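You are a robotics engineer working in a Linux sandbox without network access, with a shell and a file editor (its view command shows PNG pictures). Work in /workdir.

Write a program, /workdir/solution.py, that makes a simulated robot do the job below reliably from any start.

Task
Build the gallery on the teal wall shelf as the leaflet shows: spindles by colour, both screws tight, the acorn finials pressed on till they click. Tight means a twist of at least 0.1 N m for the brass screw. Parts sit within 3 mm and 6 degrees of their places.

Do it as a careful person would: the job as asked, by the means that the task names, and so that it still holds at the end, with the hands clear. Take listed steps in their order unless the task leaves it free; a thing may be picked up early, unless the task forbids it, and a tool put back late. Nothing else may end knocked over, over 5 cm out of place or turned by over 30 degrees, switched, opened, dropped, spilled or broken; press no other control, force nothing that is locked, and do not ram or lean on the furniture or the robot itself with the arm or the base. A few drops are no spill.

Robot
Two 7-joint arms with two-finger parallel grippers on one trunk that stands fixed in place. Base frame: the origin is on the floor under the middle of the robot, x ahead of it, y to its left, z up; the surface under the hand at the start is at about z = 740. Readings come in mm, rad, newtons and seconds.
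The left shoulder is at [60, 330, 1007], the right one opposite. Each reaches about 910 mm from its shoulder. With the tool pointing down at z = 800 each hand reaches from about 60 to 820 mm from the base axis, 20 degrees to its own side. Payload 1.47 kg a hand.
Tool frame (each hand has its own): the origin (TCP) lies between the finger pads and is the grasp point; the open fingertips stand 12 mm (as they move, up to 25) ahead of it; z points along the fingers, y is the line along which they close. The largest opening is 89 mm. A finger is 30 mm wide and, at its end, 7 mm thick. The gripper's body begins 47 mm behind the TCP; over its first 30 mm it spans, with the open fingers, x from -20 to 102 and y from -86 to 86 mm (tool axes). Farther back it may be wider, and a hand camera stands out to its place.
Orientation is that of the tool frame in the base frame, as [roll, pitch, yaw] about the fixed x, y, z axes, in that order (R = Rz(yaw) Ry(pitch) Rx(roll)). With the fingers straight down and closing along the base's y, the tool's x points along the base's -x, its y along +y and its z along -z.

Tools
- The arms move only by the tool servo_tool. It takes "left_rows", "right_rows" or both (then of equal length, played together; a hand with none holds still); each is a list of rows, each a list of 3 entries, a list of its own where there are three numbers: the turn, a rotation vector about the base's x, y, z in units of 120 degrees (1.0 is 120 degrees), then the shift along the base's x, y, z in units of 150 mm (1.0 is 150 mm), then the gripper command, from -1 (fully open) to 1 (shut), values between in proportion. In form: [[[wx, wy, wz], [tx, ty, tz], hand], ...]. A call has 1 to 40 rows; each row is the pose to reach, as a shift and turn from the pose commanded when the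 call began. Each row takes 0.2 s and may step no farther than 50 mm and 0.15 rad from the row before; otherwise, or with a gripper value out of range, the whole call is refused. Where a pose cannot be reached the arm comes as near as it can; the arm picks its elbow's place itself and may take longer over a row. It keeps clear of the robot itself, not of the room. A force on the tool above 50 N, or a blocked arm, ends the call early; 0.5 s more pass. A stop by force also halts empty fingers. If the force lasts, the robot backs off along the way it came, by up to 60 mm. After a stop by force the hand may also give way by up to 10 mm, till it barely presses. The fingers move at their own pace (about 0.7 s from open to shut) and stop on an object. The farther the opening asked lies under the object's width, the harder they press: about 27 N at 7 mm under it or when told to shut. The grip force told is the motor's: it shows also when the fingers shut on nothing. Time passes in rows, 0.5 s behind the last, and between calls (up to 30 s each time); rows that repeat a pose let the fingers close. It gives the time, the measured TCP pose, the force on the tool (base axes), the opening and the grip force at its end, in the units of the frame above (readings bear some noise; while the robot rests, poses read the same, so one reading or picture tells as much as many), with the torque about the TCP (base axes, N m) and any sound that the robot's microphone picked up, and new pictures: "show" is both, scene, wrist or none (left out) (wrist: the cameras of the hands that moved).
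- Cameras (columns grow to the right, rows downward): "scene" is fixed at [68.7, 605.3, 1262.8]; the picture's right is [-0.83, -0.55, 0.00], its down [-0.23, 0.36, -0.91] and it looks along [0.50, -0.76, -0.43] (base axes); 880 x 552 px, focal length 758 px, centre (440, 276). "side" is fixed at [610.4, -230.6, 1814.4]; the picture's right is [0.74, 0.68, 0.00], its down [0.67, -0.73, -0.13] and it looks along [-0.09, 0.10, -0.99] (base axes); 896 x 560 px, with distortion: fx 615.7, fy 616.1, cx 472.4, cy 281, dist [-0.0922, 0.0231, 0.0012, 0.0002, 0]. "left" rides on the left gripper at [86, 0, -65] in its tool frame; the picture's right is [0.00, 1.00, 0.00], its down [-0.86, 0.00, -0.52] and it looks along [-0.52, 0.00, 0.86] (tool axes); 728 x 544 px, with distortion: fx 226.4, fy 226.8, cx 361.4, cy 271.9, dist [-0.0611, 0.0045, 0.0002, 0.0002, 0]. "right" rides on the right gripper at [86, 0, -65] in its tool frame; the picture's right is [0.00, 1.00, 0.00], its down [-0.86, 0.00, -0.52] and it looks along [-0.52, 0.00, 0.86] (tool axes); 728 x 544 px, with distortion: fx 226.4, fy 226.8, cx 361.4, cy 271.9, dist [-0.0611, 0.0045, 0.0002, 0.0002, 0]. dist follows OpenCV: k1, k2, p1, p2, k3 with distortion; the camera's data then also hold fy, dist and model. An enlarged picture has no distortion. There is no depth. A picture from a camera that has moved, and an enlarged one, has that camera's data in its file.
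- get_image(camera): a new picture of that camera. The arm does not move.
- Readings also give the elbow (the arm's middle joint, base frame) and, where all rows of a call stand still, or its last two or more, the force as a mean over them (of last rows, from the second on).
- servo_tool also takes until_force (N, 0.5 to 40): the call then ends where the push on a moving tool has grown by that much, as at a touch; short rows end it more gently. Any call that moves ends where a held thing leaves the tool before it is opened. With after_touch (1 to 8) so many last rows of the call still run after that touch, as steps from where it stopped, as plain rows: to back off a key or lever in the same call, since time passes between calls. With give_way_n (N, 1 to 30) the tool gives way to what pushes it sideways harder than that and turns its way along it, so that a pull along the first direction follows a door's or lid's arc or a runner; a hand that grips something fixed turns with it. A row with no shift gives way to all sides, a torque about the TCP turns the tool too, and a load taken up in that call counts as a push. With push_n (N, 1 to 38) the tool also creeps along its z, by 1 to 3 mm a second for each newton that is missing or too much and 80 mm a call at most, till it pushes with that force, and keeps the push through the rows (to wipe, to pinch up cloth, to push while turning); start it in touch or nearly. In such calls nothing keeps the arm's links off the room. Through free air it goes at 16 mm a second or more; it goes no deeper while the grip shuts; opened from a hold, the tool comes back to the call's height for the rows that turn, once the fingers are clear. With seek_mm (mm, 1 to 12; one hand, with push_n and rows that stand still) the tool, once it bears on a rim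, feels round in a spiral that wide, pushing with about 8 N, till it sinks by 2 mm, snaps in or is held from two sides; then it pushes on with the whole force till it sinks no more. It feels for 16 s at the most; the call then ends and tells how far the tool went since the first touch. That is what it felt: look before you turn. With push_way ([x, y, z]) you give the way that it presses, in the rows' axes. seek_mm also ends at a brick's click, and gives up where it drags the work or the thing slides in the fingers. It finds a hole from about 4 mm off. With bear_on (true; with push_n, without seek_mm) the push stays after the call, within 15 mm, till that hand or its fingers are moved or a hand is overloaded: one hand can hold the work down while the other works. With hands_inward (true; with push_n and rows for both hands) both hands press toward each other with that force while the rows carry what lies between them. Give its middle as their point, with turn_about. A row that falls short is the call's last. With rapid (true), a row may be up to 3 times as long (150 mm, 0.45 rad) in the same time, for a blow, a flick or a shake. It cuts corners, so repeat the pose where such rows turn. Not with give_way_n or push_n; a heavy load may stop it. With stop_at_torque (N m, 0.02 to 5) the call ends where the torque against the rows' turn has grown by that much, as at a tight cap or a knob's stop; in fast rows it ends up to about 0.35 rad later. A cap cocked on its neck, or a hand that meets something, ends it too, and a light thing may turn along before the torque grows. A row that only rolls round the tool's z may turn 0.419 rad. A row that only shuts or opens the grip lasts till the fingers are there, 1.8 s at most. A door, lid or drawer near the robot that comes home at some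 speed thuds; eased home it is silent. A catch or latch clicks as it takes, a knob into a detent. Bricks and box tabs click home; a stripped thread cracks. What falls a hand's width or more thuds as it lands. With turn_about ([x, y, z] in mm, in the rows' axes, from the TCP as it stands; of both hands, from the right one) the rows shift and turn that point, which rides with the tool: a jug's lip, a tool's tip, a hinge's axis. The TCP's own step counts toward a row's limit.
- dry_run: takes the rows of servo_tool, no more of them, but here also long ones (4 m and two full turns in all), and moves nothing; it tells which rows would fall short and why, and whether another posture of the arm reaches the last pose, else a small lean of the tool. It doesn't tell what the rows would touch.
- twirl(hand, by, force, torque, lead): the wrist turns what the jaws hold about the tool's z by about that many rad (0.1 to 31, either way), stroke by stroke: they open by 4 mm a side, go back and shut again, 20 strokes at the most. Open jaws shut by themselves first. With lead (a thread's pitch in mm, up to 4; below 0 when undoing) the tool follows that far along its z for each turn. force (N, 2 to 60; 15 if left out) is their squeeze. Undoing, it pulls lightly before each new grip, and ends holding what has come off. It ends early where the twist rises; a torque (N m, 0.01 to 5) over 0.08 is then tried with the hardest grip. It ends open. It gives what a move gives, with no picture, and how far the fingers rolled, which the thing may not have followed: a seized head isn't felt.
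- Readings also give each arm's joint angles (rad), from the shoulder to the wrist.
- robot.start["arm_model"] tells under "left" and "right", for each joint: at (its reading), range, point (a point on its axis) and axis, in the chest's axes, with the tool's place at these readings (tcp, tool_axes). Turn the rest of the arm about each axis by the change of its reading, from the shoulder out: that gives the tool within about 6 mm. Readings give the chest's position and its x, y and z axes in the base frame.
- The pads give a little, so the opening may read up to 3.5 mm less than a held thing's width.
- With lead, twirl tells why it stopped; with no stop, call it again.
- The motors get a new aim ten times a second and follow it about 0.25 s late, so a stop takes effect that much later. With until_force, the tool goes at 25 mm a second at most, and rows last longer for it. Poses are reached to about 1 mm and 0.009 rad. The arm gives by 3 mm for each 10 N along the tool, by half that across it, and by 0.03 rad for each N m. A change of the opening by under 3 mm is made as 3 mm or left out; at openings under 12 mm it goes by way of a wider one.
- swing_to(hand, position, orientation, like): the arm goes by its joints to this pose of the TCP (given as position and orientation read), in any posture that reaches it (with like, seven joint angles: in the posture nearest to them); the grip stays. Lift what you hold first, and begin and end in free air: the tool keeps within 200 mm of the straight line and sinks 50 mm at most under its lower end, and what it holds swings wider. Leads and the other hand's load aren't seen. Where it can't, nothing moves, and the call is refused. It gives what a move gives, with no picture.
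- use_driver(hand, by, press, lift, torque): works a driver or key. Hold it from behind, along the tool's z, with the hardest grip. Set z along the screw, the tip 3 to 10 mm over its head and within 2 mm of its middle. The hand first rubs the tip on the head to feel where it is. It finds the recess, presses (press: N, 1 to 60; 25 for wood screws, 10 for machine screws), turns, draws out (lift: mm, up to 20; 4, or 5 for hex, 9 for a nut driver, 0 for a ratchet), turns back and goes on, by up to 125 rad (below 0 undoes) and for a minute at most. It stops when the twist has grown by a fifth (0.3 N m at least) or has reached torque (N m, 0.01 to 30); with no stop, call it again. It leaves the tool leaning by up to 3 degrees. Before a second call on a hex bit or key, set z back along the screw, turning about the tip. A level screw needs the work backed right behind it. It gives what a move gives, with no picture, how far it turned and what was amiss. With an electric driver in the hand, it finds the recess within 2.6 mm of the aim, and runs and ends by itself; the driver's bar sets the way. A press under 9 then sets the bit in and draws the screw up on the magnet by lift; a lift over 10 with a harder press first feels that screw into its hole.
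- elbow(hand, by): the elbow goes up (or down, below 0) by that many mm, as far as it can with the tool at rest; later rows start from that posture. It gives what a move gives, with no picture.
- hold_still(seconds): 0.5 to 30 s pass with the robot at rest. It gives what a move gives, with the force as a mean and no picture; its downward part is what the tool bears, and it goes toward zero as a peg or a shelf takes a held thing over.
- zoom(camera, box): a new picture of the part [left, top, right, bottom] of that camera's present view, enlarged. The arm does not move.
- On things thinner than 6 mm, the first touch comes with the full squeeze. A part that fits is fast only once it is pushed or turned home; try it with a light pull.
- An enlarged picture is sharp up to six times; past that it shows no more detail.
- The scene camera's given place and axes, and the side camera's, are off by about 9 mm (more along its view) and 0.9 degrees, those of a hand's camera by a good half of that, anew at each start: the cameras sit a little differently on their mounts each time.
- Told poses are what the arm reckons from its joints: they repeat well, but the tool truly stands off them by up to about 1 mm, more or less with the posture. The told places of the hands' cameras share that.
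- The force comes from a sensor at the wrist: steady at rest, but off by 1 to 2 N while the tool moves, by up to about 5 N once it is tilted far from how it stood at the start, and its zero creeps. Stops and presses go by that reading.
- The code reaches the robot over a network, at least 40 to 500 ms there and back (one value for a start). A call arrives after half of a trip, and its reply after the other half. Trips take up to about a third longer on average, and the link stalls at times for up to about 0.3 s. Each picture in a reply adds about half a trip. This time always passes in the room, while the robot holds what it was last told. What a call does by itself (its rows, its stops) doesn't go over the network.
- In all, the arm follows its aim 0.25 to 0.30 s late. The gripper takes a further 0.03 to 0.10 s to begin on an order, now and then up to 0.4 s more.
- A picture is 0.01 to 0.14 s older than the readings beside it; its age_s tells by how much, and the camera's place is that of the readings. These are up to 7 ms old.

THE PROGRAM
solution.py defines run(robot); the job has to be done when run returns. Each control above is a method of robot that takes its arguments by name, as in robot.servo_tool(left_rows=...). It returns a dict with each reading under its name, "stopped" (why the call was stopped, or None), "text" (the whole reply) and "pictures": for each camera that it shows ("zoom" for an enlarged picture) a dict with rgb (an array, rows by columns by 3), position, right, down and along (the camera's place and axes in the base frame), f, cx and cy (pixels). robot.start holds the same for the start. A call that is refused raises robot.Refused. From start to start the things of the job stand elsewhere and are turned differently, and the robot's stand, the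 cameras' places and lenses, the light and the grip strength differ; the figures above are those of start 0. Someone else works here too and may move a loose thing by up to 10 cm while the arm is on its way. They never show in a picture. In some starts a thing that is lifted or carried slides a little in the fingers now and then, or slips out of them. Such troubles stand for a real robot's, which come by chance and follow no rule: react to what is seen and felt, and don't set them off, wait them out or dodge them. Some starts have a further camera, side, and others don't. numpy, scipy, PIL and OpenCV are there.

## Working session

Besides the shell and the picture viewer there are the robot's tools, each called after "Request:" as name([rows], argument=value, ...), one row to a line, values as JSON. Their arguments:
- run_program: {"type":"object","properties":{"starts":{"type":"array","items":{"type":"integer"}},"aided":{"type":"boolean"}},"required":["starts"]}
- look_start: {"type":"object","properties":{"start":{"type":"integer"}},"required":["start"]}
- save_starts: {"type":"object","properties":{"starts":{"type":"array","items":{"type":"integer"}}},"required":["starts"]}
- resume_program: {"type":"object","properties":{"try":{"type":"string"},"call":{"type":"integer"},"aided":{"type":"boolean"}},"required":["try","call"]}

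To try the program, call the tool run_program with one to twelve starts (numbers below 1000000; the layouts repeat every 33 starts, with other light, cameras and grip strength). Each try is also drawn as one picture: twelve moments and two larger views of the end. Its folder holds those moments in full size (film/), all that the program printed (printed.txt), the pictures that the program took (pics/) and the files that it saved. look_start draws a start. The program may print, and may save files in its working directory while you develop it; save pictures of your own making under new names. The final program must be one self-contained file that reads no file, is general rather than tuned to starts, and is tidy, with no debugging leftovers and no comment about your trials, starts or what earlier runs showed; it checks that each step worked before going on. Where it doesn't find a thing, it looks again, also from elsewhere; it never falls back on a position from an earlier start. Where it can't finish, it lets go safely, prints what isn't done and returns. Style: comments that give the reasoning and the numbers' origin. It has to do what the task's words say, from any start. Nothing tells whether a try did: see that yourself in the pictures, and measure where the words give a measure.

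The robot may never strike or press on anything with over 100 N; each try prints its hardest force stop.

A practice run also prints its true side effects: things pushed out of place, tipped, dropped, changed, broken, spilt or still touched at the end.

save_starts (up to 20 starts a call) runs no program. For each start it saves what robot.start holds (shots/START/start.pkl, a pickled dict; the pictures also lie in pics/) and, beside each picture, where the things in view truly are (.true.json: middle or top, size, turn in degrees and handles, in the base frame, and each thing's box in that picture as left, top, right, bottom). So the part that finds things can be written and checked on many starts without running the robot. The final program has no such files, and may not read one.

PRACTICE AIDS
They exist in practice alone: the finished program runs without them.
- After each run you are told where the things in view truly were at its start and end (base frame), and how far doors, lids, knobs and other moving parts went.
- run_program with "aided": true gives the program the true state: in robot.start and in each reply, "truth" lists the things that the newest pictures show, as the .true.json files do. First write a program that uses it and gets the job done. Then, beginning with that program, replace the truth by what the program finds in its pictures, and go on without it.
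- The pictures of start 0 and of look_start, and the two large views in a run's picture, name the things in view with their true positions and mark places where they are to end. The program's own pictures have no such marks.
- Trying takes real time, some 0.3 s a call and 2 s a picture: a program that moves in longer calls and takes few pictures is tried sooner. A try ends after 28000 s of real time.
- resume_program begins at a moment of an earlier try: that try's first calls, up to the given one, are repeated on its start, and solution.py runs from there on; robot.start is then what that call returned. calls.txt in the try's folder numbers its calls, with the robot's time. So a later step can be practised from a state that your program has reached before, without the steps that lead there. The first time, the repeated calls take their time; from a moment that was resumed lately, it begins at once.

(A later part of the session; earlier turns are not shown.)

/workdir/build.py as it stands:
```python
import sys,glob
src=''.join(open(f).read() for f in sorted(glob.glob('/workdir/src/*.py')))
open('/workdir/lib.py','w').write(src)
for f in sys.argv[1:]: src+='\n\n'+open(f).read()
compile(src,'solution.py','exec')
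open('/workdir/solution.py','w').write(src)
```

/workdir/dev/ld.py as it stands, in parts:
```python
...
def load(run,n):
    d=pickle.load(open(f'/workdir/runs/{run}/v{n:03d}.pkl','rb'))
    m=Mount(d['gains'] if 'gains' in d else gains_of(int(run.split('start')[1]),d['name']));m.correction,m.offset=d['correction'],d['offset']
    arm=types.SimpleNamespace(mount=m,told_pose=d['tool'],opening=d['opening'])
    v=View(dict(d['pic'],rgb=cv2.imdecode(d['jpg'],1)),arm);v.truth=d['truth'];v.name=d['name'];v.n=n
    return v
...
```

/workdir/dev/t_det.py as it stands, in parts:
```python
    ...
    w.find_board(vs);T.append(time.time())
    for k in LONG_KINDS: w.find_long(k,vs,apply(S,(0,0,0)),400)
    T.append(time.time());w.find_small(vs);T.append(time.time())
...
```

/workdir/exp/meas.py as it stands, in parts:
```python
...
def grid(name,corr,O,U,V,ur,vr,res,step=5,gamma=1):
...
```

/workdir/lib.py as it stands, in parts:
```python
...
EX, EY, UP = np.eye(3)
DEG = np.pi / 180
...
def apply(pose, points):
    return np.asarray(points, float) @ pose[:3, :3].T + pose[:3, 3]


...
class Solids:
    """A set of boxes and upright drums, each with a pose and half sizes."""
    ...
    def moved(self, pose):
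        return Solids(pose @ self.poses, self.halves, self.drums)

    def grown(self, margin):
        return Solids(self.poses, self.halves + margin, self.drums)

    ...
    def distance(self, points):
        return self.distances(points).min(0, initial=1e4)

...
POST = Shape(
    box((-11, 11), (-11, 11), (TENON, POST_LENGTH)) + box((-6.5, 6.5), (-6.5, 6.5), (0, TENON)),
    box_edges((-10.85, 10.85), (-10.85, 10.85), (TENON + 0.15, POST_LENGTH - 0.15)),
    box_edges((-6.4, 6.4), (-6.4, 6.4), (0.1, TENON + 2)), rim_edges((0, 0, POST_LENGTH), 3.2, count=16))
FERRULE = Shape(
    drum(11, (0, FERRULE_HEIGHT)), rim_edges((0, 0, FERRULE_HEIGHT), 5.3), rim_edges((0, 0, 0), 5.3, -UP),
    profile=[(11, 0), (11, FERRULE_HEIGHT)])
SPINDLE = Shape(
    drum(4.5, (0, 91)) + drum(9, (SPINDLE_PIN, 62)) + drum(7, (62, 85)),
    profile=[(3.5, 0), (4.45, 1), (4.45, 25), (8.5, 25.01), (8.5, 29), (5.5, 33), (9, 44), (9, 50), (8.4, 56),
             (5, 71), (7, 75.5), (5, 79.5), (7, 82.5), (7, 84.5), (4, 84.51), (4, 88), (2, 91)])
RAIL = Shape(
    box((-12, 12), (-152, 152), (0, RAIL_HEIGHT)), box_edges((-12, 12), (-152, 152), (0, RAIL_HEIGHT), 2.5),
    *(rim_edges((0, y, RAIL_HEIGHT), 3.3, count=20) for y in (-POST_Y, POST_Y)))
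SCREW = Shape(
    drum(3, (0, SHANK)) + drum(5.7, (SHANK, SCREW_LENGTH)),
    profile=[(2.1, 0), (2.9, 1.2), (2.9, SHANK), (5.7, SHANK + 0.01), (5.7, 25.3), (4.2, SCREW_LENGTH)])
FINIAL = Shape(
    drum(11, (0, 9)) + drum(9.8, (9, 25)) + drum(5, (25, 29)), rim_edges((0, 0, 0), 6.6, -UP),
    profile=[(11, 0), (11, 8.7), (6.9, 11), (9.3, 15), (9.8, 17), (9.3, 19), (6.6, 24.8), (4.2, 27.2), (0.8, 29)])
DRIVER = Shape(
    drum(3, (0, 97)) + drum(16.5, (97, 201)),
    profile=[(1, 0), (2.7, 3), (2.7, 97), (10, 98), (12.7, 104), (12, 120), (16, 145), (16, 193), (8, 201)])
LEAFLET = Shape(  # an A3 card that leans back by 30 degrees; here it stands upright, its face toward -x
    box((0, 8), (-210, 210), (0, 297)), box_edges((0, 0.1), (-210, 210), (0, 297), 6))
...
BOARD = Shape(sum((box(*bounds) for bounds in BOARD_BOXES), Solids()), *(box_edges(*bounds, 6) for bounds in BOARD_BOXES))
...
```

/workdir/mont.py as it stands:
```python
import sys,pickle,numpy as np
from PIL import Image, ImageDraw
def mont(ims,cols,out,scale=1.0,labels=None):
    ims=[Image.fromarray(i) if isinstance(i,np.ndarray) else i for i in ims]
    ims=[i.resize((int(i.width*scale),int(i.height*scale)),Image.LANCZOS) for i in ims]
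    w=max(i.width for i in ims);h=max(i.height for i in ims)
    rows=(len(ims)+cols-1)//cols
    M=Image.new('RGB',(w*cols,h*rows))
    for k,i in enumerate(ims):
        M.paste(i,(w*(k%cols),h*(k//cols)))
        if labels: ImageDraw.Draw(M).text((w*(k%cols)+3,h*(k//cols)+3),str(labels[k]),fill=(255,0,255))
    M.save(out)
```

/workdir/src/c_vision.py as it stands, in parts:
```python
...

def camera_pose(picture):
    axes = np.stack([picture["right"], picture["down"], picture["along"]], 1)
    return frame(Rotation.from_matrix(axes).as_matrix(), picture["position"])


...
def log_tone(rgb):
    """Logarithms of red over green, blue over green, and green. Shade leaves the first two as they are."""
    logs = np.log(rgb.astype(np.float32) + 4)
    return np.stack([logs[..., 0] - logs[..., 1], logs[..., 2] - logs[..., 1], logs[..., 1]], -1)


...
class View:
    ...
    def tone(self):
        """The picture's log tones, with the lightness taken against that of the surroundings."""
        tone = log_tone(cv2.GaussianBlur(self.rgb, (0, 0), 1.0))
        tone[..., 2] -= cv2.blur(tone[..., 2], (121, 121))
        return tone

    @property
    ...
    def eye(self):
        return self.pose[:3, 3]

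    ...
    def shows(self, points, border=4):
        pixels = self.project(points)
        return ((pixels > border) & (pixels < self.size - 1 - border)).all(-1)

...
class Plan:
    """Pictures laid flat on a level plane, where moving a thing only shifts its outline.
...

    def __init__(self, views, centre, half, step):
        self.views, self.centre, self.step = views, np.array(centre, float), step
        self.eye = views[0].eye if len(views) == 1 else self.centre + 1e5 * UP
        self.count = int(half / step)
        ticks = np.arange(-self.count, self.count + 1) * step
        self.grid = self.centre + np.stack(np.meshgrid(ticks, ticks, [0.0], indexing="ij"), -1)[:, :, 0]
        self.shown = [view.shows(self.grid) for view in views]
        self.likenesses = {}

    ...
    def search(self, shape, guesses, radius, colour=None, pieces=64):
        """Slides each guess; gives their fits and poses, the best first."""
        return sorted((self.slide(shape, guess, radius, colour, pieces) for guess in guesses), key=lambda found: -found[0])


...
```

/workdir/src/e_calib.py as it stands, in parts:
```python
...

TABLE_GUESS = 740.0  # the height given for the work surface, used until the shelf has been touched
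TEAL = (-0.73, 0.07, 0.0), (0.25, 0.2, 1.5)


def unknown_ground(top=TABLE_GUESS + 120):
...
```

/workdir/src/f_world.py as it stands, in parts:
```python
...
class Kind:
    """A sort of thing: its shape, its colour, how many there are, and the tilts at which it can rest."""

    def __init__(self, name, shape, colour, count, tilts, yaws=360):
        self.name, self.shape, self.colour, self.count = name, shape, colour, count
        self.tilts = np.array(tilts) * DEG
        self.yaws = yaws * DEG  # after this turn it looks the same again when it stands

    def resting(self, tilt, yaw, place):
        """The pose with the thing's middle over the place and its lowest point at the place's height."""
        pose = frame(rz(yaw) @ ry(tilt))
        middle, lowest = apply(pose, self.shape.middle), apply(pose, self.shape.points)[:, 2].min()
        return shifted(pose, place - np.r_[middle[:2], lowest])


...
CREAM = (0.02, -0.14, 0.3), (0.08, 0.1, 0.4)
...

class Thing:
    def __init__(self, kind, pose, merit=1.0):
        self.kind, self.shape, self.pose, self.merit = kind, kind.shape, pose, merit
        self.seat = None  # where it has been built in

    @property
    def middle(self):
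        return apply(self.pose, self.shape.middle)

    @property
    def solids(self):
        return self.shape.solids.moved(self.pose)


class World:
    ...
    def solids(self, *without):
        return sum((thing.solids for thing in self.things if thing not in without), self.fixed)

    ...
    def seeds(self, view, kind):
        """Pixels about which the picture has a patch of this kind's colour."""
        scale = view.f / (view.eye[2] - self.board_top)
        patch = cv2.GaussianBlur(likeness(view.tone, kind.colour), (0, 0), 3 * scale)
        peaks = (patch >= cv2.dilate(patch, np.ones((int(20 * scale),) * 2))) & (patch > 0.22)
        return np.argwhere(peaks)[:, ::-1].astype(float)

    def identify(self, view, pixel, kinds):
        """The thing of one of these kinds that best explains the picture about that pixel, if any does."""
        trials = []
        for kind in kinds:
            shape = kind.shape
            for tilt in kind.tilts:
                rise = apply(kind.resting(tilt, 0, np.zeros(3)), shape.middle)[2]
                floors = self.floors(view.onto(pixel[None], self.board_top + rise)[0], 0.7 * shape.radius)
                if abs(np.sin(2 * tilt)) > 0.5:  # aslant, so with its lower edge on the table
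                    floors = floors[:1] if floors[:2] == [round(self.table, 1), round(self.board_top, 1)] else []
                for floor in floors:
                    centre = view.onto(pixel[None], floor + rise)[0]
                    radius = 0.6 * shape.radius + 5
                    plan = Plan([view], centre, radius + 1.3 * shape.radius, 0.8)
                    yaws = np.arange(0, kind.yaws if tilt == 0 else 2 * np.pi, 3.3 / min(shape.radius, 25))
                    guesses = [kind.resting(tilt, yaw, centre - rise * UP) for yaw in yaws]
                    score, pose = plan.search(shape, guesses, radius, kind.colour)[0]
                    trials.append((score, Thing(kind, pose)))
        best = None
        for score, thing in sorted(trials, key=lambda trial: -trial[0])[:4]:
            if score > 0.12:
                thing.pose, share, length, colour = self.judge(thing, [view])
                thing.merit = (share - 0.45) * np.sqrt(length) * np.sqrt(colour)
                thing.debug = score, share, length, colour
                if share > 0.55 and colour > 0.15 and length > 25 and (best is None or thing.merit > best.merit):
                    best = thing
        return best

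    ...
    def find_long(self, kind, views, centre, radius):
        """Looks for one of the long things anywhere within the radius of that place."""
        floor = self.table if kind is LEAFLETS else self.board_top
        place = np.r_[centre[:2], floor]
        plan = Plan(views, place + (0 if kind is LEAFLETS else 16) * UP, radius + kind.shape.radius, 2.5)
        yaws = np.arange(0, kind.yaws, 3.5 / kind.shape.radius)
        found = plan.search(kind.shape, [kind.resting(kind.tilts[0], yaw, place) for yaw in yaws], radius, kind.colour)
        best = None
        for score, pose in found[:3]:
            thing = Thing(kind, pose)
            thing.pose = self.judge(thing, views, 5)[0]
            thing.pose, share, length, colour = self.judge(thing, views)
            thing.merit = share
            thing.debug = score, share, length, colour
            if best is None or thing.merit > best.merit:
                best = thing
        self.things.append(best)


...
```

View /workdir/pics/m.png

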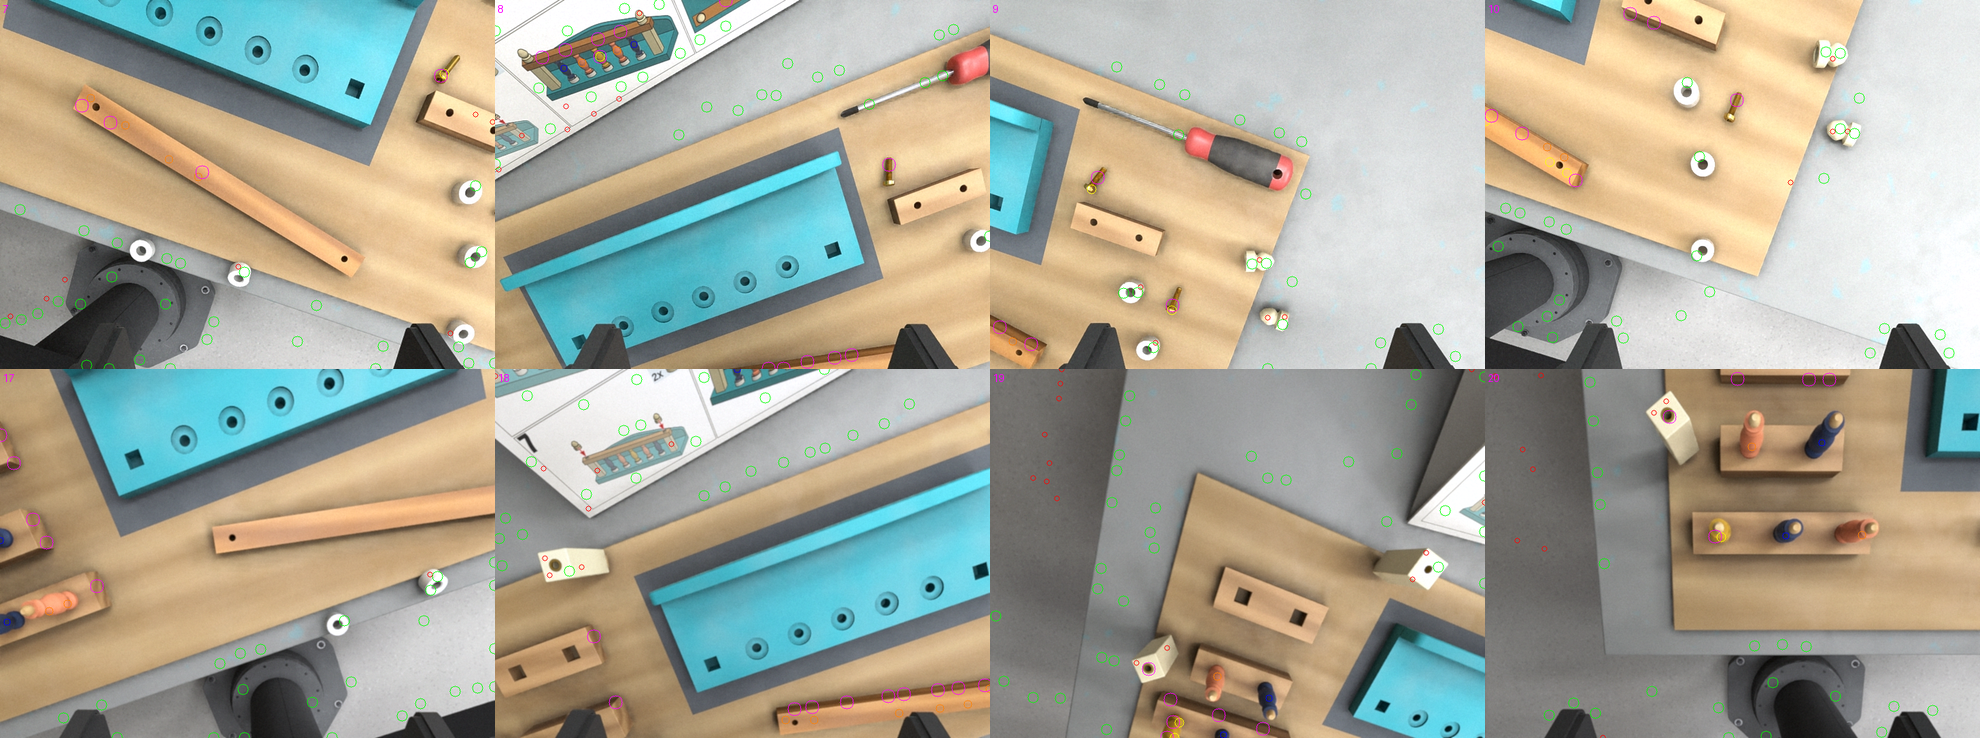

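```bash
cd /workdir && python3 - <<'E'
s=open('src/c_vision.py').read()
s=s.replace('''        """The picture's log tones, with the lightness taken against that of the surroundings."""
        tone = log_tone(cv2.GaussianBlur(self.rgb, (0, 0), 1.0))
        tone[..., 2] -= cv2.blur(tone[..., 2], (121, 121))
        return tone
''','''        """The picture's log tones, the third being by how much a small patch outshines what is around it."""
        tone = log_tone(cv2.GaussianBlur(self.rgb, (0, 0), 1.0))
        side = int(45 * self.f / max(self.eye[2] - TABLE_GUESS, 60))  # 45 mm is wider than any small part
        tone[..., 2] = np.minimum(cv2.morphologyEx(tone[..., 2].copy(), cv2.MORPH_TOPHAT, np.ones((side, side))), 0.4)
        return tone
''')
s=s.replace('''def camera_pose(''','''TABLE_GUESS = 740.0  # the height given for the work surface, used until the shelf has been touched


def camera_pose(''')
s=s.replace("def __init__(self, views, centre, half, step):","def __init__(self, views, centre, half, step, skip=Solids()):")
s=s.replace("        self.shown = [view.shows(self.grid) for view in views]\n","""        wanted = skip.distance(self.grid.reshape(-1, 3)).reshape(self.grid.shape[:2]) > 0
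        self.shown = [view.shows(self.grid) & wanted for view in views]
""")
open('src/c_vision.py','w').write(s)
s=open('src/e_calib.py').read()
s=s.replace("TABLE_GUESS = 740.0  # the height given for the work surface, used until the shelf has been touched\n","")
open('src/e_calib.py','w').write(s)
s=open('src/f_world.py').read()
a=s.index('CREAM =');b=s.index('class Thing')
s=s[:a]+'''CREAM = (0.02, -0.14, 0.4), (0.08, 0.1, 0.27)
FERRULES = Kind("ferrule", FERRULE, ((0, 0.02, 0.4), (0.08, 0.11, 0.2)), 5, {0: 1, 36: 360, 90: 180})
POSTS = Kind("post", POST, CREAM, 2, {0: 90, 90: 360})
FINIALS = Kind("finial", FINIAL, CREAM, 2, {0: 1, 95: 360})
SCREWS = Kind("screw", SCREW, ((0.26, -1.0, 0), (0.15, 0.5, 9)), 2, {0: 1, 83: 360})
BLUE = Kind("blue spindle", SPINDLE, ((-0.12, 0.32, 0), (0.17, 0.19, 9)), 2, {0: 1, 90: 360})
ORANGE = Kind("orange spindle", SPINDLE, ((0.52, -0.35, 0), (0.16, 0.15, 9)), 2, {0: 1, 90: 360})
YELLOW = Kind("yellow spindle", SPINDLE, ((0.2, -0.92, 0), (0.13, 0.4, 9)), 1, {0: 1, 90: 360})
SMALL_KINDS = (POSTS, BLUE, ORANGE, YELLOW, FERRULES, FINIALS, SCREWS)
RAILS = Kind("rail", RAIL, ((0.28, -0.4, 0), (0.09, 0.14, 9)), 1, {0: 180})
DRIVERS = Kind("screwdriver", DRIVER, None, 1, {90: 360})
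LEAFLETS = Kind("leaflet", LEAFLET, None, 1, {30: 360})
LONG_KINDS = (RAILS, DRIVERS, LEAFLETS)


'''+s[b:]
s=s.replace('''    def __init__(self, name, shape, colour, count, tilts, yaws=360):
        self.name, self.shape, self.colour, self.count = name, shape, colour, count
        self.tilts = np.array(tilts) * DEG
        self.yaws = yaws * DEG  # after this turn it looks the same again when it stands
''','''    def __init__(self, name, shape, colour, count, rests):
        self.name, self.shape, self.colour, self.count = name, shape, colour, count
        self.rests = [(tilt * DEG, period * DEG) for tilt, period in rests.items()]
''')
s=s.replace('''"""A sort of thing: its shape, its colour, how many there are, and the tilts at which it can rest."""''','''"""A sort of thing: its shape, its colour, how many there are, and how it can rest.

    `rests` gives in degrees each tilt, and the turn about the vertical after which it looks the same again.
    """''')
s=s.replace("            for tilt in kind.tilts:\n","            for tilt, period in kind.rests:\n")
s=s.replace("radius + 1.3 * shape.radius, 0.8)","radius + 1.3 * shape.radius, 1.0)")
s=s.replace("np.arange(0, kind.yaws if tilt == 0 else 2 * np.pi, 3.3 / min(shape.radius, 25))","np.arange(0, period, 4 / min(shape.radius, 25))")
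s=s.replace('''        plan = Plan(views, place + (0 if kind is LEAFLETS else 16) * UP, radius + kind.shape.radius, 2.5)
        yaws = np.arange(0, kind.yaws, 3.5 / kind.shape.radius)
        found = plan.search(kind.shape, [kind.resting(kind.tilts[0], yaw, place) for yaw in yaws], radius, kind.colour)
''','''        (tilt, period), = kind.rests
        yaws = np.arange(0, period, 3.5 / kind.shape.radius)
        if kind is LEAFLETS:  # it faces the robot, and the board's long edges must not pass for its foot
            plan = Plan(views, place, radius + kind.shape.radius, 2.5, BOARD.solids.moved(self.board).grown(8))
            yaws = yaws[yaws < np.pi / 2] - np.pi / 4
        else:
            plan = Plan(views, place + 16 * UP, radius + kind.shape.radius, 2.5)
        found = plan.search(kind.shape, [kind.resting(tilt, yaw, place) for yaw in yaws], radius, kind.colour)
''')
s=s.replace("patch > 0.22","patch > 0.27")
open('src/f_world.py','w').write(s)
s=open('dev/t_det.py').read()
s=s.replace("for k in LONG_KINDS: w.find_long(k,vs,apply(S,(0,0,0)),400)","for k in LONG_KINDS: w.find_long(k,vs,*((apply(S,(330,0,0)),200) if k is LEAFLETS else (apply(S,(0,0,0)),400)))")
open('dev/t_det.py','w').write(s)
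E
python3 build.py; python3 dev/t_det.py 0
```

```text
009_start0 board [-22.81   0.2  -29.  ] times [ 0.5   3.6  22.11]
  ok   ferrule [ 351. -122.  747.] tilt 0: ferrule [-2.76 -1.74  0.09] tilt 0 [  0.79   0.84 144.22   0.97] m 4.6
  ok   blue spindle [465. 167. 796.] tilt 0: blue spindle [-2.04 -2.12 -1.43] tilt 0 [  0.36   0.74 183.95   0.73] m 3.4
  ok   ferrule [ 458. -439.  756.] tilt 0: ferrule [-2.08 -0.72  0.11] tilt 0 [  0.85   0.81 135.34   0.98] m 4.1
  ok   orange spindle [535. 197. 796.] tilt 0: orange spindle [-1.53 -2.28 -1.45] tilt 0 [  0.43   0.8  196.07   0.9 ] m 4.6
  ok   ferrule [ 513. -405.  756.] tilt 0: ferrule [-2.62 -0.51  0.1 ] tilt 0 [  0.78   0.79 147.34   0.98] m 4.0
  ok   yellow spindle [465. 222. 796.] tilt 0: yellow spindle [-1.7  -1.86 -1.4 ] tilt 0 [  0.47   0.75 187.89   0.84] m 3.8
  BAD  ferrule [ 380. -465.  756.] tilt 0: ferrule [-3.98 -1.13 -2.18] tilt 15 [  0.62   0.8  124.86   0.98] m 3.9
  ok   orange spindle [465. 112. 796.] tilt 0: orange spindle [-2.16 -2.38 -1.45] tilt 0 [  0.36   0.74 197.24   0.85] m 3.8
  ok   ferrule [ 360. -224.  752.] tilt 30: ferrule [-1.7  -1.81 -1.59] tilt 29 [  0.63   0.81 135.17   0.97] m 4.1
  ok   blue spindle [535. 142. 796.] tilt 0: blue spindle [-1.67 -2.43 -1.42] tilt 0 [  0.44   0.8  208.03   0.87] m 4.7
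  ok   rail [ 440. -183.  757.] tilt 0: rail [-1.95 -1.07 -1.24] tilt 1 [   0.73    0.68 2231.33    0.84] m 0.7
  ok   post [539. 256. 791.] tilt 0: post [-1.86 -2.21  0.48] tilt 0 [  0.52   0.83 242.79   0.96] m 5.7
  BAD  post [688.  76. 791.] tilt 0: post [-1.77 -4.5   2.54] tilt 2 [  0.39   0.82 276.72   0.99] m 6.2
  ok   screw [ 609. -340.  753.] tilt 83: screw [-4.02 -1.96  0.61] tilt 83 [  0.45   0.6  101.85   0.69] m 1.3
  ok   finial [ 532. -553.  750.] tilt 95: finial [-2.23  0.26  0.46] tilt 95 [  0.38   0.78 142.14   0.48] m 2.8
  ok   screw [ 518. -449.  753.] tilt 83: screw [-3.76 -0.48  0.61] tilt 83 [ 0.57  0.83 80.63  0.79] m 3.0
  extra screwdriver [ 670.19 -417.89  764.74] tilt 90 [  0.84   0.53 789.43   1.  ] m 0.5
  extra leaflet [ 827.47 -101.44  868.5 ] tilt 30 [  0.76   0.59 735.48   1.  ] m 0.6
  extra ferrule [ 583.19 -512.04  760.1 ] tilt 90 [ 0.43  0.8  93.76  0.97] m 3.4
  extra ferrule [260.73 167.2  751.1 ] tilt 90 [ 0.32  0.65 77.85  0.98] m 1.7
  extra ferrule [360.22  -8.25 751.06] tilt 102 [ 0.24  0.56 99.36  0.65] m 0.9
  extra ferrule [701.81  13.89 760.19] tilt 81 [ 0.22  0.6  89.82  0.45] m 1.0
  extra ferrule [ 365.93 -500.24  759.79] tilt 78 [ 0.14  0.55 69.95  0.36] m 0.5
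```

View /workdir/pics/m.png

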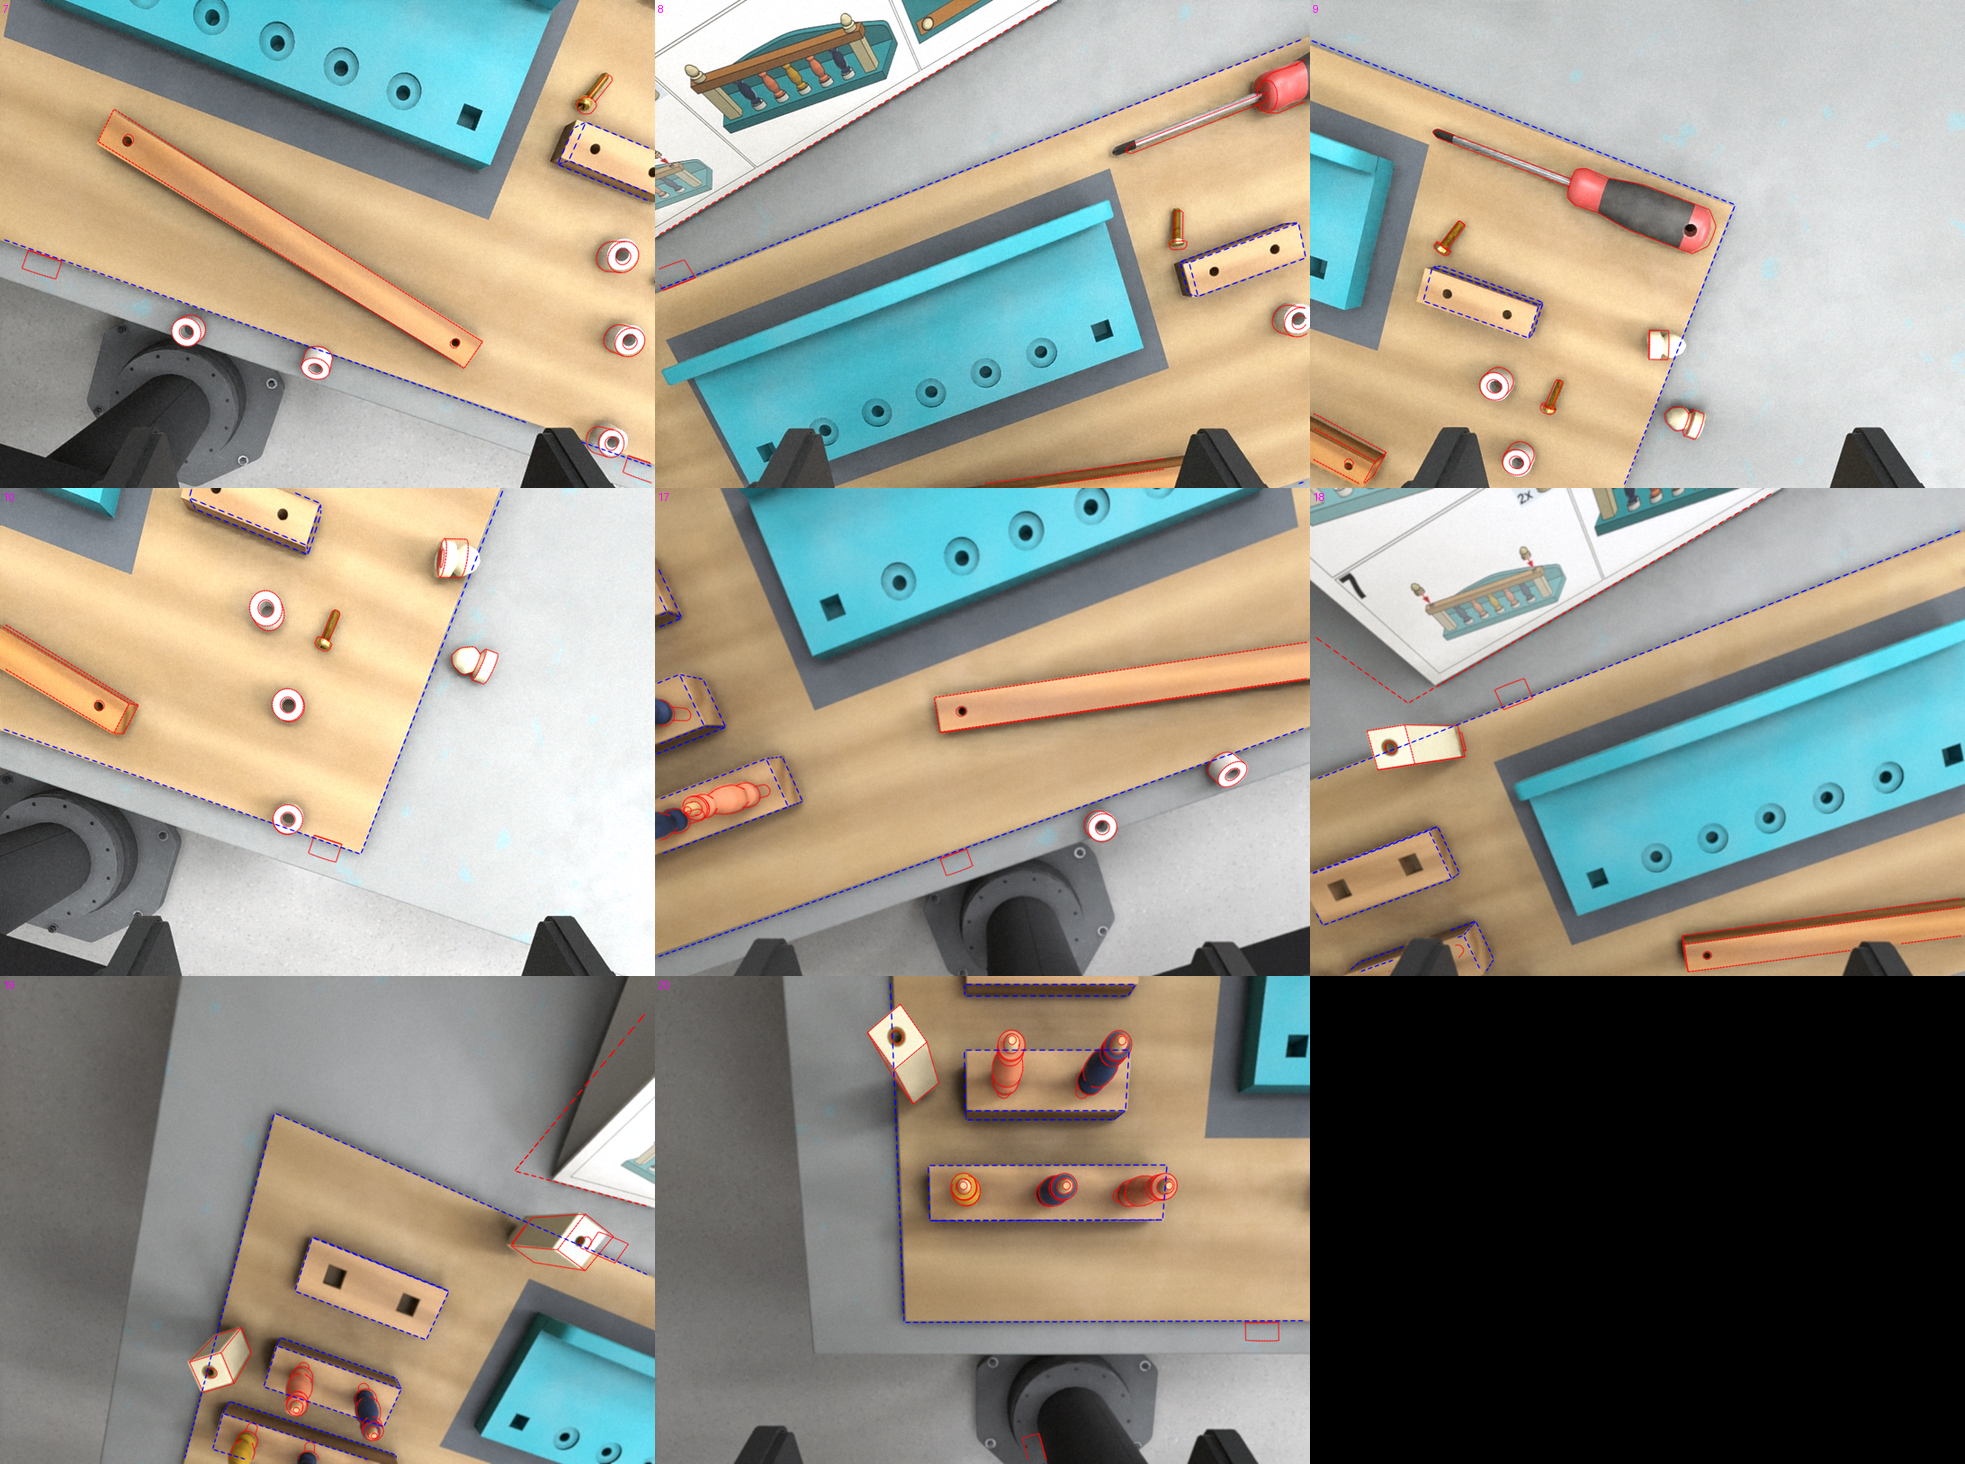

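```bash
cd /workdir && cat > dev/t8.py <<'E'
import sys,time
sys.path.insert(0,'/workdir/dev')
from ld import *
for i in (0,1,2,7,8,9,10,11,12,14,15,18):
    o=[]
    for n in (3,9,13,19):
        v=load('009_start%d'%i,n);lab=cv2.blur(v.lab,(1,5))*np.float32([1,1.5,1.5])
        o.append(np.median(np.linalg.norm(lab[:,2:]-lab[:,:-2],axis=2)))
    print(i,np.array(o),end=' ')
E
python3 dev/t8.py; python3 -m cProfile -s tottime dev/t_det.py 0 0 | grep -A18 tottime | cut -c1-150
```

```text
0 [0.99 0.93 0.9  0.76] 1 [0.95 0.81 0.76 0.54] 2 [0.6  0.53 0.67 0.49] 7 [0.61 0.47 1.05 0.91] 8 [0.88 0.83 0.7  0.56] 9 [0.46 0.38 0.65 0.5 ] 10 [0.47 0.41 0.86 0.7 ] 11 [0.87 0.81 0.76 0.63] 12 [0.62 0.52 0.63 0.42] 14 [0.62 0.38 0.86 0.63] 15 [0.45 0.36 0.68 0.47] 18 [0.77 0.56 0.89 0.66]    ncalls  tottime  percall  cumtime  percall filename:lineno(function)
    51772   15.782    0.000   16.986    0.000 lib.py:564(gather)
   355221    6.929    0.000    6.929    0.000 {method 'reduce' of 'numpy.ufunc' objects}
    31014    3.582    0.000    8.378    0.000 lib.py:243(edges_seen_from)
     1516    2.579    0.002    2.579    0.002 {GaussianBlur}
    26228    1.966    0.000   39.161    0.001 lib.py:572(slide)
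    32298    1.865    0.000    3.666    0.000 lib.py:409(project)
   179241    1.745    0.000    1.782    0.000 lib.py:58(apply)
   104228    1.611    0.000    1.611    0.000 lib.py:557(cells)
    21856    1.463    0.000    1.463    0.000 {remap}
     1444    1.221    0.001    6.109    0.004 lib.py:538(strength)
     1998    0.895    0.000    1.965    0.001 lib.py:361(likeness)
    20942    0.794    0.000    2.881    0.000 lib.py:129(hide)
     3694    0.596    0.000    2.656    0.001 lib.py:435(match)
    79146    0.537    0.000    0.676    0.000 shape_base.py:380(stack)
    63716    0.512    0.000    1.051    0.000 _linalg.py:557(inv)
  4082512    0.500    0.000    0.500    0.000 {built-in method builtins.min}
  4142304    0.489    0.000    0.490    0.000 {built-in method builtins.max}
   108012    0.469    0.000    1.390    0.000 _linalg.py:2623(norm)
```

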